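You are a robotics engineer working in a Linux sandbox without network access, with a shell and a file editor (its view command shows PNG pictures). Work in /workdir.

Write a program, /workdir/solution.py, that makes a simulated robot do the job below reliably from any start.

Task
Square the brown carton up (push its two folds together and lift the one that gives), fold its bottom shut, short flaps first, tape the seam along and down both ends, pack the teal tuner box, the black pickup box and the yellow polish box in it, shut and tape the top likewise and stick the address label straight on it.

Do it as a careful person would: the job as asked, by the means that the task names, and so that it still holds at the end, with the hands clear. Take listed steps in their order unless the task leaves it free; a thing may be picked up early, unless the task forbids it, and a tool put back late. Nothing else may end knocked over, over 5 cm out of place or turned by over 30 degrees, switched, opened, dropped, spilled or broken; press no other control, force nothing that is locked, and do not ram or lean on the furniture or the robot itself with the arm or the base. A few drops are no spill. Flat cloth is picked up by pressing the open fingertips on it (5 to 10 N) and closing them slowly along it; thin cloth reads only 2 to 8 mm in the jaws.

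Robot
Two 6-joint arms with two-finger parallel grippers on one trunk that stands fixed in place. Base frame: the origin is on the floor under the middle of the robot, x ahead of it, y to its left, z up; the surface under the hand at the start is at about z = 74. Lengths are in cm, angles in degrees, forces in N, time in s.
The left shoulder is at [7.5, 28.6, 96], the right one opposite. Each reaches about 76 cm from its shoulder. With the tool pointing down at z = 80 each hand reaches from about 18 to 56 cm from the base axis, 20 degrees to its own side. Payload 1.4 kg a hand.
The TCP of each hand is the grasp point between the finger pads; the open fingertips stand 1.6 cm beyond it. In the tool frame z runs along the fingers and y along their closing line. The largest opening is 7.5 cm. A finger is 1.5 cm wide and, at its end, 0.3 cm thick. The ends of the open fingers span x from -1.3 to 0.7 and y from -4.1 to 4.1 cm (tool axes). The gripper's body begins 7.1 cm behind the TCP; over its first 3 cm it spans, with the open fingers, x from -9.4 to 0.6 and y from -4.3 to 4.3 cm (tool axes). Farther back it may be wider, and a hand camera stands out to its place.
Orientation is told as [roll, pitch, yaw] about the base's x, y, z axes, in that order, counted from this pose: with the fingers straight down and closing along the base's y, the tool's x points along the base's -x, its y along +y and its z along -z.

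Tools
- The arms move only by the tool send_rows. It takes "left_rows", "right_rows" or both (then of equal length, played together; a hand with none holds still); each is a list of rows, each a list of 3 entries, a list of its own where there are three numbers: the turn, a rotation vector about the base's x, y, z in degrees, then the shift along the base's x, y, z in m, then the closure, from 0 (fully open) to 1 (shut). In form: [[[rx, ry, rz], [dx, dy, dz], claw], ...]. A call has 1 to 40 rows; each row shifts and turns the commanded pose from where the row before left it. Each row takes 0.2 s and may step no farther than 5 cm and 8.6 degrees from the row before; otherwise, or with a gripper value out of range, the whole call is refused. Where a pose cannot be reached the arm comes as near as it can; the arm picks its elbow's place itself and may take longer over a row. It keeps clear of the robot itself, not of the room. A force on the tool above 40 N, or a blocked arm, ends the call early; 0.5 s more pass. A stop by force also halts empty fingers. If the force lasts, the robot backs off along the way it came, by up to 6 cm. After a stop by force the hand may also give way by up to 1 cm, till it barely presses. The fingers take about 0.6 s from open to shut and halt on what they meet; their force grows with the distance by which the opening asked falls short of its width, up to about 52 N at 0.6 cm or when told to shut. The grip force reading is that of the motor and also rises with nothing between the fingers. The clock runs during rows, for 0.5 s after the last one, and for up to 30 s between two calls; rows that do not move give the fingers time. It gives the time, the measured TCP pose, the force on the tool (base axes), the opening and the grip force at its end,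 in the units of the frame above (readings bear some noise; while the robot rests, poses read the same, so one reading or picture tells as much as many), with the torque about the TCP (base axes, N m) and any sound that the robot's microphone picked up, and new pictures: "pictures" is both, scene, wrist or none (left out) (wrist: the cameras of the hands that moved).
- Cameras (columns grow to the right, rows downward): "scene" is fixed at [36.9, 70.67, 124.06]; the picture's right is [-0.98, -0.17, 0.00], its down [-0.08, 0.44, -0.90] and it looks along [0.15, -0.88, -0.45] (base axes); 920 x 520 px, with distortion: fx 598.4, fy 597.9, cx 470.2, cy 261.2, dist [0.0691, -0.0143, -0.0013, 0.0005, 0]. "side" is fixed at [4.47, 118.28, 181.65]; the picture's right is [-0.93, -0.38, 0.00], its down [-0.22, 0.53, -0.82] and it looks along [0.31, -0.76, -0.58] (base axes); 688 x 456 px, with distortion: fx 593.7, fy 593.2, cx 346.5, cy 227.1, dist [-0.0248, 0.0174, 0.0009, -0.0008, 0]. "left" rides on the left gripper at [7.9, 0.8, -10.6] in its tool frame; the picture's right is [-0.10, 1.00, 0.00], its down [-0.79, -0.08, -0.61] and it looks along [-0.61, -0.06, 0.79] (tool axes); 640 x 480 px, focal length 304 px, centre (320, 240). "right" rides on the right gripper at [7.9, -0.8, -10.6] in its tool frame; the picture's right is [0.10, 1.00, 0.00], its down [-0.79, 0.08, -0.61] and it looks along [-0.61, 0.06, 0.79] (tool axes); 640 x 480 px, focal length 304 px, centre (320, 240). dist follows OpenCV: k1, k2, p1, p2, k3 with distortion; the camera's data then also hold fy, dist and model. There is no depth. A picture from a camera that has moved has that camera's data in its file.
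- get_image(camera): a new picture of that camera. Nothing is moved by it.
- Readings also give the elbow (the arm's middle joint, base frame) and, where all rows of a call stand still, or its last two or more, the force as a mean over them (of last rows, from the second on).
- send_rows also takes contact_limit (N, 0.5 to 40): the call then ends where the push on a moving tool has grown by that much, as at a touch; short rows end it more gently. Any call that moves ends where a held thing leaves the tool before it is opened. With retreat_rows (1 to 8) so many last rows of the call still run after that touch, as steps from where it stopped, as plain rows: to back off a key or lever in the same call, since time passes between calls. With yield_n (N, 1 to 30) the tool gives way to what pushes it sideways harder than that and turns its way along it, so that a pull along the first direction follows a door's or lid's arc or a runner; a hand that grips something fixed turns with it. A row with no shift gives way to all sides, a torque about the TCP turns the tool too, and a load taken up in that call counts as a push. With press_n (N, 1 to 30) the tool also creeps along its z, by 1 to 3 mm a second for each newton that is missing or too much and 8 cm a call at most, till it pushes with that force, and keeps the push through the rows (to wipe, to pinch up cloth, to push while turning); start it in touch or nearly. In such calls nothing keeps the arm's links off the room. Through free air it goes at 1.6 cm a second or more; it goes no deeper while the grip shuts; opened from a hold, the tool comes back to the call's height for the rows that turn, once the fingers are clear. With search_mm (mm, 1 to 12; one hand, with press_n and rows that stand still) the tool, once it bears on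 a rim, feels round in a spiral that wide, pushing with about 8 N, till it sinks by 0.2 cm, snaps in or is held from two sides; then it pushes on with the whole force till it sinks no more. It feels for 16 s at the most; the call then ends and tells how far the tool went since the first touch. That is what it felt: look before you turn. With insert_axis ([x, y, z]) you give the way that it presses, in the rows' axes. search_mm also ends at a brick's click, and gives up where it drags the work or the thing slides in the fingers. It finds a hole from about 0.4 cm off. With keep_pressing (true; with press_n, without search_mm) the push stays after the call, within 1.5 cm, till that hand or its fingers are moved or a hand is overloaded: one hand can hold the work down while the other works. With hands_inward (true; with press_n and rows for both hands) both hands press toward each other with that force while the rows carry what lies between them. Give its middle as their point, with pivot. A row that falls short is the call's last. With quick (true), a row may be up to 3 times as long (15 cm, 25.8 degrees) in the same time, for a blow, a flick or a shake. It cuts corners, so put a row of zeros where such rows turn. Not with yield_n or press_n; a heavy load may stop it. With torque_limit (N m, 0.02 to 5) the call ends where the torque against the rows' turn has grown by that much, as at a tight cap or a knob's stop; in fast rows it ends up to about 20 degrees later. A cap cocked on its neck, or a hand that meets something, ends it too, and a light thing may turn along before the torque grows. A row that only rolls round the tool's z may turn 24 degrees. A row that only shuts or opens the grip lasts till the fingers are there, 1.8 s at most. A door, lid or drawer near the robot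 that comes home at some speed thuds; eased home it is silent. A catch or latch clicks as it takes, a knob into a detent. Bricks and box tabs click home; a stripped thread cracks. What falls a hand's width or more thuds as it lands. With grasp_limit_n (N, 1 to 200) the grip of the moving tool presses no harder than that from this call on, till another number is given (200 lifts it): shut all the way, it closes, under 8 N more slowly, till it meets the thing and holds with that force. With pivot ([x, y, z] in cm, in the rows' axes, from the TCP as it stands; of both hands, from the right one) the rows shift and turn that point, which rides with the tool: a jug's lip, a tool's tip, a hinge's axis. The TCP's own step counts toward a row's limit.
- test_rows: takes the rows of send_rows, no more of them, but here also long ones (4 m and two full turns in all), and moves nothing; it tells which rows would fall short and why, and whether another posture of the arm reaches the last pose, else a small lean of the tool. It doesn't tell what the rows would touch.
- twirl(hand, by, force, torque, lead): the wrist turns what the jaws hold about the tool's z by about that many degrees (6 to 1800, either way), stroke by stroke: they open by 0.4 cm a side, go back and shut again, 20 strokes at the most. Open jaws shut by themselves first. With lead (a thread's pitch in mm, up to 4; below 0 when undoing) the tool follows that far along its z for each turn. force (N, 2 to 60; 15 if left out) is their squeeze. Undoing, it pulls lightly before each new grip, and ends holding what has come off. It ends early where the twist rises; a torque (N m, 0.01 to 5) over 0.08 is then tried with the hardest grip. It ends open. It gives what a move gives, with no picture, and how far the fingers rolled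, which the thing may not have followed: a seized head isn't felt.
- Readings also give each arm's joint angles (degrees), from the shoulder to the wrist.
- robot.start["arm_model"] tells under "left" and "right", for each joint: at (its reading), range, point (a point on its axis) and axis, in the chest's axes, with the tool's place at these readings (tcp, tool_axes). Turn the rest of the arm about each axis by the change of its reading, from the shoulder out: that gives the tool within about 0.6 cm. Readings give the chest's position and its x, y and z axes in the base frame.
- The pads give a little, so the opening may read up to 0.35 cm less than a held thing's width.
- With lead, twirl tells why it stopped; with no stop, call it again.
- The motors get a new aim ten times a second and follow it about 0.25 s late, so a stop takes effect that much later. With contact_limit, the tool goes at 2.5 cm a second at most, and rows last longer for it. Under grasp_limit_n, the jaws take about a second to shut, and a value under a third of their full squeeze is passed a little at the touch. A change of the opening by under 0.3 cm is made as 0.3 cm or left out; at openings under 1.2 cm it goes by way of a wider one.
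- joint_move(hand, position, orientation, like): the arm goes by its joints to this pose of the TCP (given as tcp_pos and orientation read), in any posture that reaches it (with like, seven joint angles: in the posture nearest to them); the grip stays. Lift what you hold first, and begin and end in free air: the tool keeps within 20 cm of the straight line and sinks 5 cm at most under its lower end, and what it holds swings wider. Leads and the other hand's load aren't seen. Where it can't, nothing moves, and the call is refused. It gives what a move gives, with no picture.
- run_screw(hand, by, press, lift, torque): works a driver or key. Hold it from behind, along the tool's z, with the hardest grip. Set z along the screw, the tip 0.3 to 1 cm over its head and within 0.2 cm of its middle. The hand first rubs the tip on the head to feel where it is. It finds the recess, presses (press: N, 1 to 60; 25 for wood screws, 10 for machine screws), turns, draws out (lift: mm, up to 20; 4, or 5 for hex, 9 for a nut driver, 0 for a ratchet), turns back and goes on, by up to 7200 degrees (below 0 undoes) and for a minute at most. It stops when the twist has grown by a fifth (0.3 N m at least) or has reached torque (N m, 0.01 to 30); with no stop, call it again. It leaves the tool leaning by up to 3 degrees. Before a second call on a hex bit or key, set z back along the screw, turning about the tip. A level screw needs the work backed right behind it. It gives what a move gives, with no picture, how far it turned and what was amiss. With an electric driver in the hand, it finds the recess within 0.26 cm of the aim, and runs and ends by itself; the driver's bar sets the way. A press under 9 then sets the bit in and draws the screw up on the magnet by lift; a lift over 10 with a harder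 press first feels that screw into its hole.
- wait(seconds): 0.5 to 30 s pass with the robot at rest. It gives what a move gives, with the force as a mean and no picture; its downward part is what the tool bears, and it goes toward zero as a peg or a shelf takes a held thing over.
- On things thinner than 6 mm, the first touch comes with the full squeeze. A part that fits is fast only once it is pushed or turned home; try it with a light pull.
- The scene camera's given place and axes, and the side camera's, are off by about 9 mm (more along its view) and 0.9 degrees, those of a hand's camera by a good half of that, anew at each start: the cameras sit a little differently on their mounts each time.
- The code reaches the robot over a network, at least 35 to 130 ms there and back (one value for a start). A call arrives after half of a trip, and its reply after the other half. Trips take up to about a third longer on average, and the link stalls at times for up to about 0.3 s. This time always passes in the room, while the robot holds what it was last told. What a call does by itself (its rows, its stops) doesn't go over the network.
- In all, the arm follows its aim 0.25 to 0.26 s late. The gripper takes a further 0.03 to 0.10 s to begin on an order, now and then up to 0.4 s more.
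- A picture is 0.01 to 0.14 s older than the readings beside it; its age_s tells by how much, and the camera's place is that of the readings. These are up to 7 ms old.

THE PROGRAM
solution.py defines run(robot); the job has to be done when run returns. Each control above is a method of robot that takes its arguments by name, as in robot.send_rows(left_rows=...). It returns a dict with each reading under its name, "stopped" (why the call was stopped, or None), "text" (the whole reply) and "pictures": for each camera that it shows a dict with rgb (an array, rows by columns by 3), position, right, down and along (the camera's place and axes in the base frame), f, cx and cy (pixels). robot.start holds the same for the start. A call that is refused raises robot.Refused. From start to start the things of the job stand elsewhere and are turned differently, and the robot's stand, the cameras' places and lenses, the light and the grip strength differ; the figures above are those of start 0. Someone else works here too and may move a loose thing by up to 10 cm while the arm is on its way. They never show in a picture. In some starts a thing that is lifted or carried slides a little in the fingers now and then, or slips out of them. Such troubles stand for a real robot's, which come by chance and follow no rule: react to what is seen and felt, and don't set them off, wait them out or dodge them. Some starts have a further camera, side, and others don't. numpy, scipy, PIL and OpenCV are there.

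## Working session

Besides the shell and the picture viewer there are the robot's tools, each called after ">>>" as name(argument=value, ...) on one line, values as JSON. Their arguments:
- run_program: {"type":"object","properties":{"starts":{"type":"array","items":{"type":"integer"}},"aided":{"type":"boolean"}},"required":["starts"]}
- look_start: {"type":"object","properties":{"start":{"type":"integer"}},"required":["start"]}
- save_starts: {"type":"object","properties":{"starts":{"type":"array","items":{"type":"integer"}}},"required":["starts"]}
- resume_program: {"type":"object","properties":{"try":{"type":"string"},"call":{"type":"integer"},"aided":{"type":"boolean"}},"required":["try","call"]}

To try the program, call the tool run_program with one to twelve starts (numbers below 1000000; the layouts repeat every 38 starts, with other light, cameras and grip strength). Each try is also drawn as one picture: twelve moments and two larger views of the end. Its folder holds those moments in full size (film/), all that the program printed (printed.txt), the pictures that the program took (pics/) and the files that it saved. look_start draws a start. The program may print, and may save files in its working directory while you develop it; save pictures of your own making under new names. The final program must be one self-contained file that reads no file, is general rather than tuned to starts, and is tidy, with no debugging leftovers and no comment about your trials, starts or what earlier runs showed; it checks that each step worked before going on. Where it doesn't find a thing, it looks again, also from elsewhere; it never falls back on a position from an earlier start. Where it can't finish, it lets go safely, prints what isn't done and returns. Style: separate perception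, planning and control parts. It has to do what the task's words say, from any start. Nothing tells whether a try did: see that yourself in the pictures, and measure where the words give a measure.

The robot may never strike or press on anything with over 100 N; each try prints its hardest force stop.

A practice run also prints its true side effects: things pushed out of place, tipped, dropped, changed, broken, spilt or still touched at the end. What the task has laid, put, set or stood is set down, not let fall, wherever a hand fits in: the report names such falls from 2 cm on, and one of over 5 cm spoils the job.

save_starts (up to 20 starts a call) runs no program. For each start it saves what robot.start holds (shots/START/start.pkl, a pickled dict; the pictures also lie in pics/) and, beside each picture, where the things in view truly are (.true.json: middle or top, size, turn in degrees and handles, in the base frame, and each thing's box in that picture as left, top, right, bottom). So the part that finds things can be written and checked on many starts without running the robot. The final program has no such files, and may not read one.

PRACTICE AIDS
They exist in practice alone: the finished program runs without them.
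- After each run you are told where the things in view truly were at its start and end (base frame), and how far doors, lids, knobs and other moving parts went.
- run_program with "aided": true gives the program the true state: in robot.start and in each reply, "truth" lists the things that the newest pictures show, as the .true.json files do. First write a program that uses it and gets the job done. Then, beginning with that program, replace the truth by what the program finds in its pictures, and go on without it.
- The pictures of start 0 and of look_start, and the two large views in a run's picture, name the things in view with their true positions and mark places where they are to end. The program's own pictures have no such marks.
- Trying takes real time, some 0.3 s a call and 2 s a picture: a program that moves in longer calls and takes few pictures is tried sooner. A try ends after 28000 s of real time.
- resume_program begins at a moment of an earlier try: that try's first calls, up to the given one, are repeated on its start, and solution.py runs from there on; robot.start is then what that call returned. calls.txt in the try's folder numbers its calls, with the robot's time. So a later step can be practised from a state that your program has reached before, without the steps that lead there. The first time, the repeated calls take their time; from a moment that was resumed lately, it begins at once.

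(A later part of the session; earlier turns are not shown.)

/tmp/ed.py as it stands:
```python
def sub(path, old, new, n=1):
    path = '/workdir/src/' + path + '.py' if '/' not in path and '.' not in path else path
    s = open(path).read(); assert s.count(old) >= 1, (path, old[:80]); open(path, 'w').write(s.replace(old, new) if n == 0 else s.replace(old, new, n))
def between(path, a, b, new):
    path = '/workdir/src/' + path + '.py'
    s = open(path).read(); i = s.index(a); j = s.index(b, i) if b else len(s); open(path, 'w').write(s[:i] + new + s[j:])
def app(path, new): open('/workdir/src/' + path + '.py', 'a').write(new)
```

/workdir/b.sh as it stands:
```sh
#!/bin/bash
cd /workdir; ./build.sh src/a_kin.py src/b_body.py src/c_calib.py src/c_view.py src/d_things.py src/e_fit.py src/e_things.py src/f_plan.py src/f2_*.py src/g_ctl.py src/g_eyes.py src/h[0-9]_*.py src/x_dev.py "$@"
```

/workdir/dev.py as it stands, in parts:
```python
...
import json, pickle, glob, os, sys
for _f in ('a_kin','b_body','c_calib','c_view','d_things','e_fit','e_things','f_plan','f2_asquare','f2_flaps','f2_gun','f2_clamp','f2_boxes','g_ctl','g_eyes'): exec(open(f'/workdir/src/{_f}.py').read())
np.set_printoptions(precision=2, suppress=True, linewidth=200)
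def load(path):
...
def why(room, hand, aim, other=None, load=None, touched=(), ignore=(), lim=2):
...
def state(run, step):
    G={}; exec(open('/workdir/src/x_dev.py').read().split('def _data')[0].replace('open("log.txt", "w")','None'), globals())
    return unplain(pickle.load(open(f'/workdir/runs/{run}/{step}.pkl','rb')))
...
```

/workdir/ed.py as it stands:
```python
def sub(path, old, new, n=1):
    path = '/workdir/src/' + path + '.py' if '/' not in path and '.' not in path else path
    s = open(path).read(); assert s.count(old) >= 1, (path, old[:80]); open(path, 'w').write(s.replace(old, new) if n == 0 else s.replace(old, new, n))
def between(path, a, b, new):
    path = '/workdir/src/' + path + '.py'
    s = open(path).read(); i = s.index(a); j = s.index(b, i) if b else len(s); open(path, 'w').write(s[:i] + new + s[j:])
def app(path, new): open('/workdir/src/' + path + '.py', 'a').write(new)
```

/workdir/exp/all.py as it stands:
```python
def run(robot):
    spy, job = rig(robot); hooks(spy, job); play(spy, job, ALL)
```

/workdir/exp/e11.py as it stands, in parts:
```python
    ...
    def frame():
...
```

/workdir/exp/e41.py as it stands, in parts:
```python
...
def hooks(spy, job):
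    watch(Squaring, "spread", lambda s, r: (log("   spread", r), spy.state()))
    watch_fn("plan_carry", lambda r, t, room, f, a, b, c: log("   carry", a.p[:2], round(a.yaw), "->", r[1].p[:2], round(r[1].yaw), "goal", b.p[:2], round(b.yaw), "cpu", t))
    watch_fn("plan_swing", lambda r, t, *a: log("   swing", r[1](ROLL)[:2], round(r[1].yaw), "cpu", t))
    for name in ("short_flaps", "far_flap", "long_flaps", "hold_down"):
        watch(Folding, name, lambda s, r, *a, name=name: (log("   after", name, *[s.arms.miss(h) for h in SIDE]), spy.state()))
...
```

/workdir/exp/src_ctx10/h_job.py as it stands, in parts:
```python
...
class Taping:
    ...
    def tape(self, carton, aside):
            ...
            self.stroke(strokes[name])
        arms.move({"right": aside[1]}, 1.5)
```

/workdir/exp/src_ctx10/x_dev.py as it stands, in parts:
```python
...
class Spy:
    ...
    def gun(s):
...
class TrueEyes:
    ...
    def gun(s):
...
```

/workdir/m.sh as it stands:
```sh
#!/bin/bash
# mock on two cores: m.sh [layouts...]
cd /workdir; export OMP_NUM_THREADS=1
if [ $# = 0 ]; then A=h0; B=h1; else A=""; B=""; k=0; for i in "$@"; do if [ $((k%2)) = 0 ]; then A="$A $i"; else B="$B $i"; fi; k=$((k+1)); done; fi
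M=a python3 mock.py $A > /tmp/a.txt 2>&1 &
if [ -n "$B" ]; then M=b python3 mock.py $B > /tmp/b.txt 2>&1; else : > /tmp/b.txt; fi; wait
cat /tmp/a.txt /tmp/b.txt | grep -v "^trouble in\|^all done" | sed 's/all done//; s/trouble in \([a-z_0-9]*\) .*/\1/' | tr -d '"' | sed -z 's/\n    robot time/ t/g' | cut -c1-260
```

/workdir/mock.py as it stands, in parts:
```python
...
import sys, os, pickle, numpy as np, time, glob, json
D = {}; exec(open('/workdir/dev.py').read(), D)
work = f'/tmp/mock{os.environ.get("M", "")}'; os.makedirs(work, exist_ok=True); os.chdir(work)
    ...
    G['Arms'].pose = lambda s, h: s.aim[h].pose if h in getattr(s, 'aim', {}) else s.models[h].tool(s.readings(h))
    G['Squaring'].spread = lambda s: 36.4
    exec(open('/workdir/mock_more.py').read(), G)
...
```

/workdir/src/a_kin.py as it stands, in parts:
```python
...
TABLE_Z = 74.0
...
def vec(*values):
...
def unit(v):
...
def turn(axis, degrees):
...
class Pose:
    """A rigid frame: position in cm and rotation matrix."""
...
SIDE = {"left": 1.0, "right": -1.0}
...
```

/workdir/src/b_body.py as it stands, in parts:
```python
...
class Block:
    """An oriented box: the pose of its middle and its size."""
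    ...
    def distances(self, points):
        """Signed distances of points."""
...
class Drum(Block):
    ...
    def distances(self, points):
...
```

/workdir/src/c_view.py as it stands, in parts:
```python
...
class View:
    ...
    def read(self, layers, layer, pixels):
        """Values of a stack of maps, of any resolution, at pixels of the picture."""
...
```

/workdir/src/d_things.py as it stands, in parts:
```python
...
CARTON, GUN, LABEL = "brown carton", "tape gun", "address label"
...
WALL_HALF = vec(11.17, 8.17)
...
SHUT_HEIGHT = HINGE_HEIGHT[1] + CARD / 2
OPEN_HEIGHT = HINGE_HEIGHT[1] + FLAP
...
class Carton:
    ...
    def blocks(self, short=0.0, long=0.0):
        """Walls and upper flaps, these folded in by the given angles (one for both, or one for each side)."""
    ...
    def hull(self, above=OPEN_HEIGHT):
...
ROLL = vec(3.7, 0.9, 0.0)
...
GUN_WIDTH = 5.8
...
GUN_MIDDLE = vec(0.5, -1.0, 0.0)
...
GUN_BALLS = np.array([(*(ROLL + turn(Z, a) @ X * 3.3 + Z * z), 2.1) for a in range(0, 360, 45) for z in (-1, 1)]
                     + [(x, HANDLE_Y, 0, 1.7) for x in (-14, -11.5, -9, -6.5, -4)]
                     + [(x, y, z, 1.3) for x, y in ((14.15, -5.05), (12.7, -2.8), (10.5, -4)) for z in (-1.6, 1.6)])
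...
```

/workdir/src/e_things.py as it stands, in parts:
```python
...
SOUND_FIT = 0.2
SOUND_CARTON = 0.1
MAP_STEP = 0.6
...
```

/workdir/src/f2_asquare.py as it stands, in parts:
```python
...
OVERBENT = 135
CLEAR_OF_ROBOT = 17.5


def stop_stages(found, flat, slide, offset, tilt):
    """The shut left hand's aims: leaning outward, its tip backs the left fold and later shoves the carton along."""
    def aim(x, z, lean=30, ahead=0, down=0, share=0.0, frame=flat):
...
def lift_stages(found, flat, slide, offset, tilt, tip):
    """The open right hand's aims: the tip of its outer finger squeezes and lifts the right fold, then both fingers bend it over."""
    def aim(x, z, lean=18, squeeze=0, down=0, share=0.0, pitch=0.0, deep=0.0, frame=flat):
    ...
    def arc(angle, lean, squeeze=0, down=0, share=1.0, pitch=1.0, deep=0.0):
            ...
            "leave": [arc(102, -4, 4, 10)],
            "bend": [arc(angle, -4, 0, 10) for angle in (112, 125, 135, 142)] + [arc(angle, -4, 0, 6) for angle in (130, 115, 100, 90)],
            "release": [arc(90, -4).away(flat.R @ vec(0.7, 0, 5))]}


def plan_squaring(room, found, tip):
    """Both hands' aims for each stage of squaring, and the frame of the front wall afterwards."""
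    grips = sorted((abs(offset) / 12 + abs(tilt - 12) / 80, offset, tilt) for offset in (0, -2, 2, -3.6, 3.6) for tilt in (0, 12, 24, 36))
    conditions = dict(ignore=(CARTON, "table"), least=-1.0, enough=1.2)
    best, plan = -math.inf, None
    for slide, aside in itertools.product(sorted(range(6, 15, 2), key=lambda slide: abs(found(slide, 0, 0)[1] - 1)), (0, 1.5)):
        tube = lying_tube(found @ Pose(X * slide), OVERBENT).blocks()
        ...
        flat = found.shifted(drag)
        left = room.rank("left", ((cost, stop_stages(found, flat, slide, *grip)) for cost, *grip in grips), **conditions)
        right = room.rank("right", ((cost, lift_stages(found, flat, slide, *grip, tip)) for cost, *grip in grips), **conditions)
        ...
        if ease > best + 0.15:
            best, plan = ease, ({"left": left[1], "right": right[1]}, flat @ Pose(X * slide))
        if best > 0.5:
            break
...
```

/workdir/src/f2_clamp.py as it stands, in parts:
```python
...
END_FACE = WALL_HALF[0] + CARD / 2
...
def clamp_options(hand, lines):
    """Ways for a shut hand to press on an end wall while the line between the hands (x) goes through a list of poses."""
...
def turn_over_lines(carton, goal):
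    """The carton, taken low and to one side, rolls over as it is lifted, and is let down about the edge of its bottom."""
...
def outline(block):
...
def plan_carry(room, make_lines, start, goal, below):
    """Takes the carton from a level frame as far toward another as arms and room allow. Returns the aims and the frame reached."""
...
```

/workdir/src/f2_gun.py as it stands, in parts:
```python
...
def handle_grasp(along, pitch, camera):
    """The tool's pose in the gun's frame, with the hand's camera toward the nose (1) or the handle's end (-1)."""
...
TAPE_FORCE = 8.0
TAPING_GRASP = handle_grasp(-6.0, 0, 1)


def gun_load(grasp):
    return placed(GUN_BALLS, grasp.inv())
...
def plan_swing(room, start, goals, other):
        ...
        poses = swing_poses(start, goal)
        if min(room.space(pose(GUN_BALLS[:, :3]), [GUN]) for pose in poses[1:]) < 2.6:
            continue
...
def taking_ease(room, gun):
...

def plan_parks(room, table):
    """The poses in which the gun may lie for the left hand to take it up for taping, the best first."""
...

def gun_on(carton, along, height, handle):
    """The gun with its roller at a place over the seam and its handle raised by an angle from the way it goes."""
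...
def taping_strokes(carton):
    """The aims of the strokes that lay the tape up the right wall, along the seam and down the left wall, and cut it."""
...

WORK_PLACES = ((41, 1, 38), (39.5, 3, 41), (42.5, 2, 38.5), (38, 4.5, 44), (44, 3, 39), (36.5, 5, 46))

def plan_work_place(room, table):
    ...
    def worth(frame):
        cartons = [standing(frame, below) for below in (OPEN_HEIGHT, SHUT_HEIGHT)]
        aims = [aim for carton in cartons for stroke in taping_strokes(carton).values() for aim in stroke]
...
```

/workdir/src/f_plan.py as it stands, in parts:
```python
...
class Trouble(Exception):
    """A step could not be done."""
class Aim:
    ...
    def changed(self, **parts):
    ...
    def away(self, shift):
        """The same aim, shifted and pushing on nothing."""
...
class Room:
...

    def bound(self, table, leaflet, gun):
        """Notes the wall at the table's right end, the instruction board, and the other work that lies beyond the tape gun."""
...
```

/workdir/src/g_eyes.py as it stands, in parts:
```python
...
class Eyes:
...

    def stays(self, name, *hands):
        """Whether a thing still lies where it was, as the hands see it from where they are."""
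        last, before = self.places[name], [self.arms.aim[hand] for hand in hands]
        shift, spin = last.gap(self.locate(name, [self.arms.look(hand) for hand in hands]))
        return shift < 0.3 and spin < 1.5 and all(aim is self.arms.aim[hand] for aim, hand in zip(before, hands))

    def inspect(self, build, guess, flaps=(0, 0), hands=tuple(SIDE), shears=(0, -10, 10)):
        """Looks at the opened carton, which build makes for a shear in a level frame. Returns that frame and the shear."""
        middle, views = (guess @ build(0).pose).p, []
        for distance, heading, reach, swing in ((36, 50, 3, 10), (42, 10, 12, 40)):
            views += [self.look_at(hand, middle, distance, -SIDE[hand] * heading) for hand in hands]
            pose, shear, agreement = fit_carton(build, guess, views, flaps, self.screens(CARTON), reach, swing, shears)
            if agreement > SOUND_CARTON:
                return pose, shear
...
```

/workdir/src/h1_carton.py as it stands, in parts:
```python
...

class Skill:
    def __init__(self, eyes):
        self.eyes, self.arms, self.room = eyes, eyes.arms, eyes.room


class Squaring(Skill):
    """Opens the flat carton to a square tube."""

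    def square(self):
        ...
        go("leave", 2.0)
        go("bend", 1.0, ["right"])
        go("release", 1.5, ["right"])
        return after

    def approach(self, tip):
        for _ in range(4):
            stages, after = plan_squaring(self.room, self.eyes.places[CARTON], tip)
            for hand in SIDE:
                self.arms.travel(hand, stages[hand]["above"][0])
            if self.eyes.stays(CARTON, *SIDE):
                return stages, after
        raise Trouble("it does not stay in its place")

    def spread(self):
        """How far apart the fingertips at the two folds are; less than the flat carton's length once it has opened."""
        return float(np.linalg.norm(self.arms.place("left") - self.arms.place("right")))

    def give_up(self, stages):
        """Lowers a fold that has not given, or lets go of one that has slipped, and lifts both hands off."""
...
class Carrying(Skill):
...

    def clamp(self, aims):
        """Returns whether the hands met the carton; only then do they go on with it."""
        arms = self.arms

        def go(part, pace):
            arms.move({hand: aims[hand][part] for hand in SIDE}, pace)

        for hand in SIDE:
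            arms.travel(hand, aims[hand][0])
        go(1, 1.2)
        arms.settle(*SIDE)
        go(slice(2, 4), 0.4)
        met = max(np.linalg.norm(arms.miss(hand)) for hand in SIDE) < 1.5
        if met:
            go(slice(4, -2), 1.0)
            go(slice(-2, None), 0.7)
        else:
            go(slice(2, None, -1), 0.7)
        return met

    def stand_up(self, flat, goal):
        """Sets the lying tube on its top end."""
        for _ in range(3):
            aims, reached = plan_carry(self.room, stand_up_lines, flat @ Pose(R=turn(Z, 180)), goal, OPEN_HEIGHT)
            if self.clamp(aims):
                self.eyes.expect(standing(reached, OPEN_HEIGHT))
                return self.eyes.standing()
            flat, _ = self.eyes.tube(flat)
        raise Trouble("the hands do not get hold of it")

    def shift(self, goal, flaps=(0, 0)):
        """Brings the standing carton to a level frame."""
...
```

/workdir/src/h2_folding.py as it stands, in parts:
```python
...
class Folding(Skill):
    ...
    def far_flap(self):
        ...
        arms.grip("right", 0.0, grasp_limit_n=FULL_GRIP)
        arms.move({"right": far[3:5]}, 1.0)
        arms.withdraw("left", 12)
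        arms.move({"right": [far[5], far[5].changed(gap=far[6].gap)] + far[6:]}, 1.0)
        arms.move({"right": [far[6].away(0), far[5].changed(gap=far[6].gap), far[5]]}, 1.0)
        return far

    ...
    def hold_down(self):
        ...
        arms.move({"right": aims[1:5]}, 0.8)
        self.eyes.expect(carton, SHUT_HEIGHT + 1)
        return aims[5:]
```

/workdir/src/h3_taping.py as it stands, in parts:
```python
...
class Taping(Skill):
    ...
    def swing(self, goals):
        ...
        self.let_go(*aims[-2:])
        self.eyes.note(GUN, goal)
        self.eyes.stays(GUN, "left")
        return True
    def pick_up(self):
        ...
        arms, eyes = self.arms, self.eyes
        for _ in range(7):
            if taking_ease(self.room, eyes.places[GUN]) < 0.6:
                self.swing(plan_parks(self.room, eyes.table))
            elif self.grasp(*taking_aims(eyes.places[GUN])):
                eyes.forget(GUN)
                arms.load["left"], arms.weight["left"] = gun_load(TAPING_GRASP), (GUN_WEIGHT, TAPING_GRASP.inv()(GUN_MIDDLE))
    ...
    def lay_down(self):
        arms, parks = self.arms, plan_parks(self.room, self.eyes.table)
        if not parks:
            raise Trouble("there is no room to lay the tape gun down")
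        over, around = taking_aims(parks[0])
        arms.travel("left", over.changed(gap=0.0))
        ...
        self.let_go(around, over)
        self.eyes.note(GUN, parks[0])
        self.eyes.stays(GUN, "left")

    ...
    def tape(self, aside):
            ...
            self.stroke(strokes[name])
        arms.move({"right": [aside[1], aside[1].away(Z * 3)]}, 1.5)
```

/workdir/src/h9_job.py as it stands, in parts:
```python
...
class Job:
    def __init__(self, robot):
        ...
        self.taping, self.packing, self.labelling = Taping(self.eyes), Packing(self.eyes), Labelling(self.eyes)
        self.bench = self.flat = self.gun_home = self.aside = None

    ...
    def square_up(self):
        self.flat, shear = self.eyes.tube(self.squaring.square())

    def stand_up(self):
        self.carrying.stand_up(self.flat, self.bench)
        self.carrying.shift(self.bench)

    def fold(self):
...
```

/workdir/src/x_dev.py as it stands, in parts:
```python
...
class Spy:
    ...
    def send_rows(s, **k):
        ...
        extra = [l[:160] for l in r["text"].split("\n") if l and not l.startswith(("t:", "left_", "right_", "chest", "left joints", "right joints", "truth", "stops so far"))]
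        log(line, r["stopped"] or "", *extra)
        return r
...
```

```bash
cd /workdir; python3 - <<'E'
from ed import *
# squaring
sub('f2_asquare', '''            "bend": [arc(angle, -4, 0, 10) for angle in (112, 125, 135, 142)] + [arc(angle, -4, 0, 6) for angle in (130, 115, 100, 90)],
            "release": [arc(90, -4).away(flat.R @ vec(0.7, 0, 5))]}
''', '''            "again": [arc(82, -4).away(flat.R @ vec(1, 0, 4)), arc(82, -4).away(flat.R[:, 0]), arc(86, -4, 0, 8), arc(100, -4, 0, 10)],
            "bend": [arc(angle, -4, 0, 10) for angle in (112, 125, 135, 142)],
            "release": [arc(angle, -4, 0, down) for angle, down in ((130, 6), (115, 4), (100, 2))]
            + [arc(90, -4).away(flat.R @ vec(out, 0, up)) for out, up in ((0, 0.3), (3.5, 0.5), (4, 5))]}
''')
sub('f2_asquare', '''def plan_squaring(room, found, tip):
    """Both hands' aims for each stage of squaring, and the frame of the front wall afterwards."""
    grips = sorted((abs(offset) / 12 + abs(tilt - 12) / 80, offset, tilt) for offset in (0, -2, 2, -3.6, 3.6) for tilt in (0, 12, 24, 36))
''', '''def plan_bending(room, flat):
    """The right hand's aims that bend the open tube over once more."""
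    options = ((cost, {name: aims for name, aims in lift_stages(flat, flat, 0, *grip, 1).items() if name in ("again", "bend", "release")})
               for cost, *grip in FOLD_GRIPS)
    return room.choose("right", options, ignore=[CARTON], least=0.0, enough=1.2)


def plan_squaring(room, found, tip):
    """Both hands' aims for each stage of squaring, and the frame of the front wall afterwards."""
''')
sub('f2_asquare', "in grips)", "in FOLD_GRIPS)", 0)
sub('f2_asquare', "CLEAR_OF_ROBOT = 17.5\n", "CLEAR_OF_ROBOT = 17.5\nOVERRUN = 2.5\nFOLD_GRIPS = sorted((abs(offset) / 12 + abs(tilt - 12) / 80, offset, tilt) for offset in (0, -2, 2, -3.6, 3.6) for tilt in (0, 12, 24, 36))\n")
sub('f2_asquare', 'flat @ Pose(X * slide))\n        if best', 'flat @ Pose(X * (slide + OVERRUN)))\n        if best')
sub('f2_asquare', "range(6, 15, 2), key=lambda slide: abs(found(slide, 0, 0)[1] - 1))", "range(4, 13, 2), key=lambda slide: abs(found(slide + OVERRUN, 0, 0)[1] - 1))")
sub('h1_carton', '''        go("bend", 1.0, ["right"])
        go("release", 1.5, ["right"])
        return after
''', '''        go("bend", 1.0, ["right"])
        go("release", 1.0, ["right"])
        return after

    def true_up(self, flat):
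        """Bends the tube over again while it leans. Returns the level frame under its middle."""
        for tries_left in (2, 1, 0):
            flat, shear = self.eyes.tube(flat)
            if shear < SQUARE_ENOUGH or not tries_left:
                break
            stages = plan_bending(self.room, flat)
            self.arms.travel("right", stages["again"][0])
            for aims in (stages["again"][1:] + stages["bend"], stages["release"]):
                self.arms.move({"right": aims}, 1.0)
        if abs(shear) > 3 * SQUARE_ENOUGH:
            raise Trouble("it does not stay square")
        return flat @ Pose(X * WALL_HALF[1] * math.sin(math.radians(shear)))
''')
sub('h1_carton', "class Skill:", "SQUARE_ENOUGH = 4.5\n\n\nclass Skill:")
between('h1_carton', "    def clamp(self, aims):", "    def shift(", '''    def clamp(self, aims):
        """Returns whether the hands held the carton all the way."""
        arms = self.arms

        def go(part, pace):
            arms.move({hand: aims[hand][part] for hand in SIDE}, pace)

        for hand in SIDE:
            arms.travel(hand, aims[hand][0])
        go(1, 1.2)
        arms.settle(*SIDE)
        go(slice(2, 4), 0.4)
        held = max(np.linalg.norm(arms.miss(hand)) for hand in SIDE) < 1.5
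        for k in range(4, len(aims["left"]) - 2, 2):
            if held:
                go(slice(k, min(k + 2, len(aims["left"]) - 2)), 1.0)
                held = self.spread() > 2 * END_FACE - 1.7
        arms.move({hand: [aim.away(-unit(aim.push) * out) for out in (0, 3)] for hand, aim in arms.aim.items()}, 0.7)
        return held

    def stand_up(self, lying, goal):
        """Tries to set the lying tube on its top end. Returns whether it stands."""
        aims, reached = plan_carry(self.room, stand_up_lines, lying @ Pose(R=turn(Z, 180)), goal, OPEN_HEIGHT)
        if not self.clamp(aims):
            return False
        self.eyes.expect(standing(reached, OPEN_HEIGHT))
        self.eyes.standing()
        return True

''')
sub('h1_carton', '''    def spread(self):
        """How far apart the fingertips at the two folds are; less than the flat carton's length once it has opened."""
        return float(np.linalg.norm(self.arms.place("left") - self.arms.place("right")))

''', '')
sub('h1_carton', '''eyes, eyes.arms, eyes.room
''', '''eyes, eyes.arms, eyes.room

    def spread(self):
        """How far apart the points are with which the two hands work."""
        return float(np.linalg.norm(self.arms.place("left") - self.arms.place("right")))
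''')
sub('h9_job', '''        self.flat, shear = self.eyes.tube(self.squaring.square())

    def stand_up(self):
        self.carrying.stand_up(self.flat, self.bench)
        self.carrying.shift(self.bench)
''', '''        self.lying = self.squaring.true_up(self.squaring.square())

    def stand_up(self):
        for _ in range(3):
            if self.carrying.stand_up(self.lying, self.bench):
                return self.carrying.shift(self.bench)
            self.lying = self.squaring.true_up(self.lying)
        raise Trouble("the hands do not get hold of it")
''')
sub('h9_job', "self.bench = self.flat =", "self.bench = self.lying =")
# eyes
between('g_eyes', "    def stays(", "    def inspect(", '''    def stays(self, name, *hands):
        """Whether a thing still lies where it was, as the hands see it from where they are."""
        last, before = self.places[name], [self.arms.aim[hand] for hand in hands]
        shift, spin = last.gap(self.locate(name, [self.arms.look(hand) for hand in hands]))
        if shift < 0.9 and spin < 4:
            self.note(name, last)
        return self.places[name] is last and all(aim is self.arms.aim[hand] for aim, hand in zip(before, hands))

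    def refresh(self, name, hand):
        """Looks at a thing that a hand has just let go of."""
        self.locate(name, [self.arms.look(hand)])

''')
sub('h3_taping', '''        self.eyes.note(GUN, goal)
        self.eyes.stays(GUN, "left")''', '''        self.eyes.note(GUN, goal)
        self.eyes.refresh(GUN, "left")''')
sub('h3_taping', '''        self.eyes.note(GUN, parks[0])
        self.eyes.stays(GUN, "left")''', '''        self.eyes.note(GUN, parks[0])
        self.eyes.refresh(GUN, "left")''')
sub('h3_taping', '''        for _ in range(7):
            if taking_ease(self.room, eyes.places[GUN]) < 0.6:
                self.swing(plan_parks(self.room, eyes.table))
''', '''        for _ in range(7):
            parks = plan_parks(self.room, eyes.table)
            if taking_ease(self.room, eyes.places[GUN]) < min(0.8, taking_ease(self.room, parks[0]) - 0.7):
                self.swing(parks)
''')
sub('h3_taping', '''        if not parks:
            raise Trouble("there is no room to lay the tape gun down")
''', '')
sub('e_things', "SOUND_CARTON = 0.1", "SOUND_CARTON = 0.07")
# folding
sub('h2_folding', '''        arms.move({"right": far[3:5]}, 1.0)
        arms.withdraw("left", 12)
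        arms.move({"right": [far[5], far[5].changed(gap=far[6].gap)] + far[6:]}, 1.0)
        arms.move({"right": [far[6].away(0), far[5].changed(gap=far[6].gap), far[5]]}, 1.0)
''', '''        arms.move({"right": far[3:6] + [far[5].changed(gap=far[6].gap)] + far[6:]}, 1.0)
        arms.withdraw("left", 12)
        arms.move({"right": [far[6].away(0), far[5].changed(gap=far[6].gap), far[5]]}, 1.0)
''')
# gun
between('f2_gun', "def plan_parks", "def gun_on", '''def park_worth(room, table, gun):
    """How well the gun lies on the table, clear of other things, and to hand for taping."""
    place = min(room.space(gun(GUN_BALLS[:, :3]), [GUN]) - 2.1, -table.distances(gun(GUN_MIDDLE) - Z * 10) - 1.5)
    return place if place < 0 else min(place, taking_ease(room, gun))


def plan_parks(room, table):
    """The poses in which the gun may lie for the left hand to take it up for taping, the best first."""
    return sorted(PARKS, key=lambda gun: np.linalg.norm(gun(ROLL)[:2] - (36, 28)) / 30 - park_worth(room, table, gun))[:12]


''')
sub('f2_gun', "TAPING_GRASP = handle_grasp(-6.0, 0, 1)\n", '''TAPING_GRASP = handle_grasp(-6.0, 0, 1)
PARKS = [Pose((x, y, TABLE_Z + GUN_WIDTH / 2), turn(Z, heading)) @ Pose(-ROLL)
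         for x, y, heading in itertools.product(range(32, 41, 2), range(22, 33, 2), (25, 32, 39, 46, 53))]
''')
sub('f2_gun', "for pose in poses[1:]) < 2.6:", "for pose in poses[1:]) < 2.3:")
between('f2_gun', "WORK_PLACES =", None, '''WORK_PLACES = ((41, 2, 38), (43.5, -1, 38), (41, -1, 38), (43.5, 2, 41), (41, 5, 39), (43.5, -4, 36), (38.5, 2, 43), (38.5, 5, 43))


def plan_work_place(room, table):
    """The level frame at which the carton is folded and taped: well on the table, with room to take the gun and for its strokes."""
    def worth(frame):
        cartons = [standing(frame, below) for below in (OPEN_HEIGHT, SHUT_HEIGHT)]
        aims = [aim for carton in cartons for stroke in taping_strokes(carton).values() for aim in stroke]
        then = room.having(CARTON, [cartons[0].hull(SHUT_HEIGHT)])
        return min(min(room.clearance(aim.posture("left", gun_load(TAPING_GRASP)), ignore=(GUN, CARTON, "table")) for aim in aims),
                   room.space(outline(cartons[0].hull()), [CARTON]) - 1, -table.distances(frame.p - Z * 19) - 8.5,
                   max(park_worth(then, table, gun) for gun in PARKS) + 0.5, 2.0)

    return max((Pose((x, y, TABLE_Z), turn(Z, heading)) for x, y, heading in WORK_PLACES), key=worth)
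''')
sub('f_plan', '''    def bound(self''', '''    def having(self, name, blocks):
        """Another room, in which one thing takes up other blocks."""
        room = Room()
        room.blocks = {**self.blocks, name: blocks}
        return room

    def bound(self''')
sub('h2_folding', "SHUT_HEIGHT + 1)", "SHUT_HEIGHT)")
sub('exp/e41.py', 'watch(Squaring, "spread"', 'watch(Squaring, "spread"')
sub('mock.py', "G['Squaring'].spread = lambda s: 36.4", "G['Squaring'].spread = lambda s: 36.4; G['Carrying'].spread = lambda s: 22.3")
sub('exp/e41.py', '''    for name in ("short_flaps"''', '''    watch_fn("plan_clamp", lambda r, t, room, lines: log("   facing", *[np.round(10 * unit(a[3].push) @ a[3].pose.R) for a in r.values()]))
    watch_fn("plan_work_place", lambda r, t, *a: log("   bench", r.p[:2], round(r.yaw), "cpu", t))
    for name in ("short_flaps"''')
sub('x_dev', '''        log(line, r["stopped"] or "", *extra)''', '''        log(line, "w", s.wall, r["stopped"] or "", *extra)''')
E
./b.sh exp/e41.py exp/all.py; time ./m.sh 1 7 8 12 21 28 33 34 2 6; cat /tmp/mock[ab]/log{1,7,8,12,21,28,33,34,2,6}.txt 2>/dev/null | grep "facing\|bench\|swing" | cut -c1-60 | paste -sd' ' | sed 's/  */ /g; s/\. / /g; s/\.\]/]/g; s/ cpu [0-9.]*//g; s/bench/\nbench/g; s/facing/f/g'
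```

```text
1  t 633 cpu 48 []
8  t 609 cpu 42 []
21 turn_over t 302 cpu 30 [!! TROUBLE the hands have no room to take the carton ['turn_over:2251', 'turn_over:1969', 'g:2336', 'plan_carry:1321']\n]
33 tape t 263 cpu 20 [!! TROUBLE a place is out of the right arm's reach ['tape:2246', 'tape:2124', 'move:1635', 'play:1599', 'commands_for:1590']\n]
2  t 605 cpu 47 []
7  t 627 cpu 53 []
12  t 630 cpu 45 []
28 turn_over t 281 cpu 26 [!! TROUBLE the hands have no room to take the carton ['turn_over:2251', 'turn_over:1969', 'g:2336', 'plan_carry:1321']\n]
34 turn_over t 301 cpu 30 [!! TROUBLE the hands have no room to take the carton ['turn_over:2251', 'turn_over:1969', 'g:2336', 'plan_carry:1321']\n]
6  t 612 cpu 39 []
 
bench [43.5 -1 ] 38 f [ 5 -5 7] [5 5 7] f [ 6 -6 6] [5 5 7] swing [36 24] 39 f [ 7 -4 6] [ 5 -5 7] swing [45.5 23.9] 10 !! TROUBLE there is no room to turn the tape gun ['tape:2194 
bench [43.5 -1 ] 38 f [ 6 -4 7] [5 5 7] f [6 6 6] [5 5 7] swing [36 24] 32 f [6 6 6] [ 5 -5 7] swing [52.5 23.4] 5 
bench [43.5 -4 ] 36 f [ 4 -7 6] [5 5 7] swing [36 22] 39 f [ 6 -6 6] [ 4 -6 7] swing [48 22.2] 3 
bench [43.5 -1 ] 38 f [ 6 -4 7] [5 5 7] f [ 6 -6 6] [5 5 7] swing [38 22] 32 f [ 7 -4 6] [ 5 -5 7] swing [55.9 22.7] 3 
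bench [38.5 2 ] 43 f [ 7 -4 6] [5 5 7] f [ 6 -4 7] [4 6 7] swing [34 26] 39 !! TROUBLE there is no room to turn the tape gun ['tape:2194 
bench [38.5 2 ] 43 f [ 5 -5 7] [4 4 8] swing [34 28] 39 
bench [41 5] 39 f [ 6 -6 6] [3 5 8] swing [34 32] 46 !! TROUBLE there is no room to turn the tape gun ['tape:2194 !! TROUBLE there is no room to turn the tape gun ['tape:2194 
bench [38.5 2 ] 43 f [ 7 -2 7] [3 5 8] f [ 5 -5 7] [4 7 6] swing [34 32] 46 
bench [41 2] 38 f [ 4 -7 6] [3 5 8] swing [34 32] 53 f [6 6 6] [ 4 -7 6] swing [56.1 34.7] 5 swing [37 30] 40 swing [56.1 34.7] 5 
bench [41 2] 38 f [ 4 -7 6] [3 5 8] swing [36 30] 46 f [6 6 6] [ 4 -7 6] swing [53.3 31.9] 2
real	3m13.566s
user	6m17.449s
sys	0m0.875s
```

```bash
cd /workdir; python3 - <<'E'
from ed import *
sub('h3_taping', '''        arms.move({"right": [aside[1], aside[1].away(Z * 3)]}, 1.5)''', '''        arms.move({"right": aside[1]}, 1.5)''')
E
./b.sh exp/e41.py exp/all.py; cat > /tmp/t.py <<'E'
exec(open('/workdir/dev.py').read())
exec(open('/workdir/src/x_dev.py').read().split('def _data')[0].replace('open("log.txt", "w")','None'))
S=unplain(pickle.load(open(sys.argv[1],'rb'))); room=Room(); room.blocks=S['room']['blocks']; g=S['eyes']['carton'].ground
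lines=turn_over_lines(g,g); touched = [[Block(line, (2 * END_FACE, 30, 30))] for line in lines[:1] * 3 + lines + lines[-1:] * 2]
for h in SIDE:
    e,aims=room.rank(h,clamp_options(h,lines),ignore=[CARTON],touched=touched,least=-100,enough=2.0)
    print(h,round(e,1),[(k,round(a.margin(h)),{n:v for n,v in why(room,h,a,None,None,(),[CARTON],0.6).items()}) for k,a in enumerate(aims) if room.ease(h,a,None,None,[CARTON],touched[k])<0.6][:3])
E
for m in a b; do python3 /tmp/t.py /tmp/mock$m/turn_over.pkl >/dev/null; done; M=c python3 mock.py 21 >/dev/null & M=d python3 mock.py 34 > /dev/null; wait; python3 /tmp/t.py /tmp/mockc/turn_over.pkl;  python3 /tmp/t.py /tmp/mockd/turn_over.pkl
```

```text
left 1.5 []
right 0.2 [(0, 10, {'robot0': (0.1, 181)})]
left 2.0 []
right 0.2 [(0, 10, {'robot0': (0.1, 181)})]
```

>>> run_program(starts=[2,3,6,14], aided=true)

```text
start 2: the program ran to its end; ended at 98 s after 64 calls; force stops 0; side effects: post carton is still touched; post carton right is still touched; post carton left is still touched; picture: runs/071_start2/film.png
truly, at the start (base frame, cm): brown carton middle [44.7, 11.1, 74.2], turned -72.0 degrees; teal tuner box middle [53.8, -23.6, 76.0], turned 1.0 degrees; brown carton inside top [40.4, 9.8, 82.3], turned -72.0 degrees; black pickup box middle [32.4, -31.9, 75.7], turned 95.0 degrees; yellow polish box middle [50.9, -33.5, 75.7], turned 101.0 degrees; address label middle [69.5, -28.2, 81.5], turned -77.0 degrees; brown carton left bottom flap middle [35.4, 11.3, 74.8], turned to 0.0 degrees (shut 90.0, open 0.0); brown carton front bottom flap middle [36.0, 8.4, 74.2], turned to 0.0 degrees (shut 90.0, open 0.0); grey bar magnet middle [37.5, 48.5, 74.4], turned -90.0 degrees;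 brown carton left wall middle [43.8, 14.0, 74.8], turned to 2.0 degrees (shut 90.0, open 0.0); grey bar magnet middle [42.5, 48.5, 74.4], turned -90.0 degrees; brown carton back bottom flap middle [40.8, -6.9, 75.1], turned to 0.0 degrees (shut 90.0, open 0.0); brown carton left top flap middle [52.1, 16.6, 74.8], turned to 0.0 degrees (shut 90.0, open 0.0); wound coil middle [49.0, 48.0, 74.7], turned -90.0 degrees; red tape gun middle [52.5, 33.5, 76.9], turned 5.0 degrees; brown carton back wall middle [49.5, -4.1, 75.1], turned to 178.0 degrees (shut 90.0, open 0.0)
truly, at the end (base frame, cm): brown carton middle [44.5, 12.2, 74.2], turned -73.0 degrees; teal tuner box middle [53.8, -23.6, 76.0], turned 1.0 degrees; brown carton inside top [40.2, 10.9, 82.4], turned -73.0 degrees; black pickup box middle [32.4, -31.9, 75.7], turned 95.0 degrees; yellow polish box middle [50.9, -33.5, 75.7], turned 101.0 degrees; address label middle [69.5, -28.2, 81.5], turned -77.0 degrees; brown carton right wall middle [49.6, -4.8, 78.6], turned to 33.4 degrees (shut 90.0, open 0.0); brown carton left wall middle [43.2, 16.4, 78.9], turned to 33.4 degrees (shut 90.0, open 0.0); brown carton back wall middle [48.3, -0.6, 83.4], turned to 146.6 degrees (shut 90.0, open 0.0); brown carton left top flap middle [51.5, 19.0, 78.9], turned to 0.0 degrees (shut 90.0, open 0.0); brown carton right bottom flap middle [41.3, -7.4, 78.6], turned to -0.0 degrees (shut 90.0, open 0.0); brown carton right top flap middle [58.0, -2.3, 78.6], turned to -0.0 degrees (shut 90.0, open 0.0); brown carton left bottom flap middle [34.8, 13.9, 78.9], turned to 0.0 degrees (shut 90.0, open 0.0); brown carton back bottom flap middle [39.6, -3.2, 83.4], turned to 0.0 degrees (shut 90.0, open 0.0);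 brown carton back top flap middle [57.1, 2.1, 83.4], turned to 0.0 degrees (shut 90.0, open 0.0); brown carton front top flap middle [53.2, 14.8, 74.2], turned to 0.0 degrees (shut 90.0, open 0.0)
truly, parts that move: brown carton left bottom flap turns from 90 (shut) to 0 (open) degrees: 0 at the start, 0 to 0 on the way, 0 at the end; brown carton front bottom flap turns from 90 (shut) to 0 (open) degrees: 0 at the start, 0 to 0 on the way, 0 at the end; brown carton left wall turns from 90 (shut) to 0 (open) degrees: 2 at the start, 2 to 33.4 on the way, 33.4 at the end; brown carton back bottom flap turns from 90 (shut) to 0 (open) degrees: 0 at the start, 0 to 0 on the way, 0 at the end; brown carton left top flap turns from 90 (shut) to 0 (open) degrees: 0 at the start, 0 to 0 on the way, 0 at the end; brown carton back wall turns from 90 (shut) to 0 (open) degrees: 178 at the start, 146.6 to 178 on the way, 146.6 at the end; brown carton front top flap turns from 90 (shut) to 0 (open) degrees: 0 at the start, 0 to 0 on the way, 0 at the end; brown carton back top flap turns from 90 (shut) to 0 (open) degrees: 0 at the start, 0 to 0 on the way, 0 at the end
trouble in square_up a place is out of the right arm's reach

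start 3: the program ran to its end; ended at 112 s after 64 calls; force stops 0; side effects: post carton back is still touched; post carton left is still touched; picture: runs/071_start3/film.png
truly, at the start (base frame, cm): brown carton middle [54.1, 8.7, 74.2], turned -106.0 degrees; teal tuner box middle [48.1, -24.9, 76.0], turned -80.0 degrees; brown carton inside top [49.8, 9.9, 82.3], turned -106.0 degrees; black pickup box middle [39.2, -25.2, 75.7], turned -81.0 degrees; yellow polish box middle [40.2, -35.7, 75.7], turned -173.0 degrees; address label middle [59.9, -34.5, 81.5], turned -70.0 degrees; brown carton back bottom flap middle [40.8, -4.1, 75.1], turned to 0.0 degrees (shut 90.0, open 0.0); brown carton right bottom flap middle [40.3, -7.1, 74.5], turned to -0.0 degrees (shut 90.0, open 0.0); brown carton front bottom flap middle [45.3, 11.3, 74.2], turned to 0.0 degrees (shut 90.0, open 0.0); brown carton left bottom flap middle [46.5, 14.0, 74.8], turned to 0.0 degrees (shut 90.0, open 0.0); brown carton back wall middle [49.5, -6.7, 75.1], turned to 178.0 degrees (shut 90.0, open 0.0); brown carton left wall middle [54.9, 11.6, 74.8], turned to 2.0 degrees (shut 90.0, open 0.0); brown carton back top flap middle [58.3, -9.3, 75.1], turned to 0.0 degrees (shut 90.0, open 0.0); brown carton front top flap middle [62.8, 6.1, 74.2], turned to 0.0 degrees (shut 90.0, open 0.0); brown carton left top flap middle [63.3, 9.1, 74.8], turned to 0.0 degrees (shut 90.0, open 0.0); label feeder middle [62.4, -33.6, 77.7], turned -70.0 degrees
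truly, at the end (base frame, cm): brown carton middle [47.7, -6.0, 75.8], turned -113.0 degrees; teal tuner box middle [48.1, -24.9, 76.0], turned -80.0 degrees; brown carton inside top [43.0, -5.1, 83.7], turned -113.0 degrees; black pickup box middle [39.2, -25.2, 75.7], turned -81.0 degrees; yellow polish box middle [40.2, -35.7, 75.7], turned -173.0 degrees; address label middle [59.9, -34.5, 81.5], turned -70.0 degrees; brown carton back wall middle [51.0, 2.7, 89.1], turned to 46.8 degrees (shut 90.0, open 0.0); brown carton left wall middle [53.7, 8.6, 83.8], turned to 133.2 degrees (shut 90.0, open 0.0); brown carton left bottom flap middle [45.7, 12.0, 83.5], turned to 0.0 degrees (shut 90.0, open 0.0); brown carton back bottom flap middle [42.6, 6.3, 88.9], turned to 0.0 degrees (shut 90.0, open 0.0); brown carton back top flap middle [59.4, -0.9, 89.4], turned to 0.0 degrees (shut 90.0, open 0.0); brown carton right wall middle [45.0, -11.8, 81.1], turned to 133.2 degrees (shut 90.0, open 0.0); brown carton left top flap middle [61.7, 5.1, 84.1], turned to 0.0 degrees (shut 90.0, open 0.0); brown carton right bottom flap middle [37.0, -8.3, 80.8], turned to -0.0 degrees (shut 90.0, open 0.0); brown carton right top flap middle [53.1, -15.2, 81.4], turned to -0.0 degrees (shut 90.0, open 0.0); brown carton front bottom flap middle [39.3, -2.4, 75.6], turned to 1.5 degrees (shut 90.0, open 0.0)
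truly, parts that move: brown carton back bottom flap turns from 90 (shut) to 0 (open) degrees: 0 at the start, 0 to 0 on the way, 0 at the end; brown carton right bottom flap turns from 90 (shut) to 0 (open) degrees: -0 at the start, -0 to -0 on the way, -0 at the end; brown carton front bottom flap turns from 90 (shut) to 0 (open) degrees: 0 at the start, 0 to 1.5 on the way, 1.5 at the end; brown carton left bottom flap turns from 90 (shut) to 0 (open) degrees: 0 at the start, 0 to 0 on the way, 0 at the end; brown carton back wall turns from 90 (shut) to 0 (open) degrees: 178 at the start, 46.7 to 178 on the way, 46.8 at the end; brown carton left wall turns from 90 (shut) to 0 (open) degrees: 2 at the start, 2 to 133.3 on the way, 133.2 at the end; brown carton back top flap turns from 90 (shut) to 0 (open) degrees: 0 at the start, 0 to 0 on the way, 0 at the end; brown carton front top flap turns from 90 (shut) to 0 (open) degrees: 0 at the start, 0 to 0 on the way, 0 at the end
trouble in square_up a place is out of the left arm's reach

start 6: the program ran to its end; ended at 174 s after 90 calls; force stops 0; side effects: none; picture: runs/071_start6/film.png
truly, at the start (base frame, cm): brown carton middle [45.8, 9.6, 74.2], turned -83.0 degrees; teal tuner box middle [44.3, -23.6, 76.0], turned -79.0 degrees; brown carton inside top [41.3, 9.0, 82.3], turned -83.0 degrees; black pickup box middle [35.3, -26.2, 75.7], turned 91.0 degrees; yellow polish box middle [56.2, -25.9, 75.7], turned 113.0 degrees; address label middle [69.1, -29.3, 81.5], turned -78.0 degrees; brown carton front bottom flap middle [36.7, 8.5, 74.2], turned to 0.0 degrees (shut 90.0, open 0.0); brown carton left bottom flap middle [36.7, 11.5, 74.8], turned to 0.0 degrees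 (shut 90.0, open 0.0); brown carton back bottom flap middle [38.5, -7.4, 75.1], turned to 0.0 degrees (shut 90.0, open 0.0); brown carton right bottom flap middle [39.3, -10.3, 74.5], turned to -0.0 degrees (shut 90.0, open 0.0); brown carton left wall middle [45.4, 12.5, 74.8], turned to 2.0 degrees (shut 90.0, open 0.0); brown carton back wall middle [47.6, -6.3, 75.1], turned to 178.0 degrees (shut 90.0, open 0.0); brown carton left top flap middle [54.1, 13.5, 74.8], turned to 0.0 degrees (shut 90.0, open 0.0); brown carton front top flap middle [54.8, 10.6, 74.2], turned to 0.0 degrees (shut 90.0, open 0.0); brown carton back top flap middle [56.7, -5.3, 75.1], turned to 0.0 degrees (shut 90.0, open 0.0); red tape gun middle [49.6, 30.9, 76.9], turned 2.0 degrees
truly, at the end (base frame, cm): brown carton middle [45.9, 15.8, 74.2], turned -91.0 degrees; teal tuner box middle [44.3, -23.6, 76.0], turned -79.0 degrees; brown carton inside top [41.4, 15.9, 82.3], turned -91.0 degrees; black pickup box middle [35.3, -26.2, 75.7], turned 91.0 degrees; yellow polish box middle [56.2, -25.9, 75.7], turned 113.0 degrees; address label middle [69.1, -29.3, 81.5], turned -78.0 degrees; brown carton back bottom flap middle [36.6, 5.9, 87.0], turned to 0.0 degrees (shut 90.0, open 0.0); brown carton back wall middle [45.7, 5.7, 87.0], turned to 129.0 degrees (shut 90.0, open 0.0); brown carton right bottom flap middle [36.9, -0.3, 80.4], turned to -0.4 degrees (shut 90.0, open 0.0); brown carton right wall middle [45.6, -0.4, 80.5], turned to 51.0 degrees (shut 90.0, open 0.0); brown carton left bottom flap middle [37.3, 22.0, 80.7], turned to 0.0 degrees (shut 90.0, open 0.0); brown carton back top flap middle [54.9, 5.6, 87.1], turned to -1.0 degrees (shut 90.0, open 0.0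); brown carton left wall middle [46.0, 21.9, 80.7], turned to 51.0 degrees (shut 90.0, open 0.0); brown carton front bottom flap middle [36.8, 15.9, 74.3], turned to 1.1 degrees (shut 90.0, open 0.0); brown carton right top flap middle [54.4, -0.5, 80.5], turned to -0.0 degrees (shut 90.0, open 0.0); brown carton left top flap middle [54.8, 21.7, 80.7], turned to 1.2 degrees (shut 90.0, open 0.0)
truly, parts that move: brown carton front bottom flap turns from 90 (shut) to 0 (open) degrees: 0 at the start, 0 to 1.2 on the way, 1.1 at the end; brown carton left bottom flap turns from 90 (shut) to 0 (open) degrees: 0 at the start, 0 to 0 on the way, 0 at the end; brown carton back bottom flap turns from 90 (shut) to 0 (open) degrees: 0 at the start, 0 to 0 on the way, 0 at the end; brown carton right bottom flap turns from 90 (shut) to 0 (open) degrees: -0 at the start, -0.4 to -0 on the way, -0.4 at the end; brown carton left wall turns from 90 (shut) to 0 (open) degrees: 2 at the start, 2 to 135.1 on the way, 51 at the end; brown carton back wall turns from 90 (shut) to 0 (open) degrees: 178 at the start, 45 to 178 on the way, 129 at the end; brown carton left top flap turns from 90 (shut) to 0 (open) degrees: 0 at the start, 0 to 6.6 on the way, 1.2 at the end; brown carton front top flap turns from 90 (shut) to 0 (open) degrees: 0 at the start, 0 to 1 on the way, 1 at the end
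trouble in stand_up the right hand has no room to work

start 14: the program ran to its end; ended at 276 s after 137 calls; force stops 0; side effects: none; picture: runs/071_start14/film.png
truly, at the start (base frame, cm): brown carton middle [47.8, 10.9, 74.2], turned -115.0 degrees; teal tuner box middle [43.5, -26.5, 76.0], turned -91.0 degrees; brown carton inside top [43.8, 12.8, 82.3], turned -115.0 degrees; black pickup box middle [33.6, -26.1, 75.7], turned -97.0 degrees; yellow polish box middle [52.6, -26.4, 75.7], turned 72.0 degrees; address label middle [63.3, -31.3, 81.5], turned -107.0 degrees; brown carton right wall middle [39.7, -6.3, 74.5], turned to 2.0 degrees (shut 90.0, open 0.0); brown carton back bottom flap middle [32.7, 0.3, 75.1], turned to 0.0 degrees (shut 90.0, open 0.0); brown carton front bottom flap middle [39.5, 14.8, 74.2], turned to 0.0 degrees (shut 90.0, open 0.0); brown carton left bottom flap middle [41.2, 17.3, 74.8], turned to 0.0 degrees (shut 90.0, open 0.0); brown carton right top flap middle [47.6, -10.1, 74.5], turned to -0.0 degrees (shut 90.0, open 0.0); brown carton back wall middle [41.0, -3.6, 75.1], turned to 178.0 degrees (shut 90.0, open 0.0); brown carton right bottom flap middle [31.8, -2.6, 74.5], turned to -0.0 degrees (shut 90.0, open 0.0); brown carton back top flap middle [49.2, -7.5, 75.1], turned to 0.0 degrees (shut 90.0, open 0.0); brown carton left wall middle [49.1, 13.6, 74.8], turned to 2.0 degrees (shut 90.0, open 0.0); brown carton front top flap middle [56.1, 7.0, 74.2], turned to 0.0 degrees (shut 90.0, open 0.0)
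truly, at the end (base frame, cm): brown carton middle [36.4, 4.2, 74.2], turned -95.0 degrees; teal tuner box middle [43.5, -26.5, 76.0], turned -91.0 degrees; brown carton inside top [32.0, 4.6, 82.3], turned -95.0 degrees; black pickup box middle [33.6, -26.1, 75.7], turned -97.0 degrees; yellow polish box middle [52.6, -26.4, 75.7], turned 72.0 degrees; address label middle [63.3, -31.3, 81.5], turned -107.0 degrees; brown carton back bottom flap middle [27.3, 5.1, 90.5], turned to 0.2 degrees (shut 90.0, open 0.0); brown carton back wall middle [36.4, 4.3, 90.5], turned to 89.9 degrees (shut 90.0, open 0.0); brown carton left bottom flap middle [28.8, 16.2, 82.4], turned to 0.0 degrees (shut 90.0, open 0.0); brown carton right bottom flap middle [26.7, -6.0, 82.3], turned to 0.5 degrees (shut 90.0, open 0.0); brown carton back top flap middle [45.5, 3.4, 90.5], turned to 0.1 degrees (shut 90.0, open 0.0); brown carton left wall middle [37.5, 15.4, 82.4], turned to 90.1 degrees (shut 90.0, open 0.0); brown carton right wall middle [35.4, -6.9, 82.4], turned to 90.1 degrees (shut 90.0, open 0.0); brown carton right top flap middle [44.1, -7.7, 82.3], turned to -0.0 degrees (shut 90.0, open 0.0); brown carton left top flap middle [46.2, 14.6, 82.4], turned to -0.0 degrees (shut 90.0, open 0.0); brown carton front bottom flap middle [27.3, 5.1, 74.2], turned to 0.4 degrees (shut 90.0, open 0.0)
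truly, parts that move: brown carton right wall turns from 90 (shut) to 0 (open) degrees: 2 at the start, 2 to 135.1 on the way, 90.1 at the end; brown carton back bottom flap turns from 90 (shut) to 0 (open) degrees: 0 at the start, 0 to 0.2 on the way, 0.2 at the end; brown carton front bottom flap turns from 90 (shut) to 0 (open) degrees: 0 at the start, 0 to 0.6 on the way, 0.4 at the end; brown carton left bottom flap turns from 90 (shut) to 0 (open) degrees: 0 at the start, 0 to 0 on the way, 0 at the end; brown carton right top flap turns from 90 (shut) to 0 (open) degrees: -0 at the start, -0 to -0 on the way, -0 at the end; brown carton back wall turns from 90 (shut) to 0 (open) degrees: 178 at the start, 45 to 178 on the way, 89.9 at the end; brown carton right bottom flap turns from 90 (shut) to 0 (open) degrees: -0 at the start, -0 to 0.6 on the way, 0.5 at the end; brown carton back top flap turns from 90 (shut) to 0 (open) degrees: 0 at the start, 0 to 0.1 on the way, 0.1 at the end
trouble in stand_up the hands do not get hold of it
```

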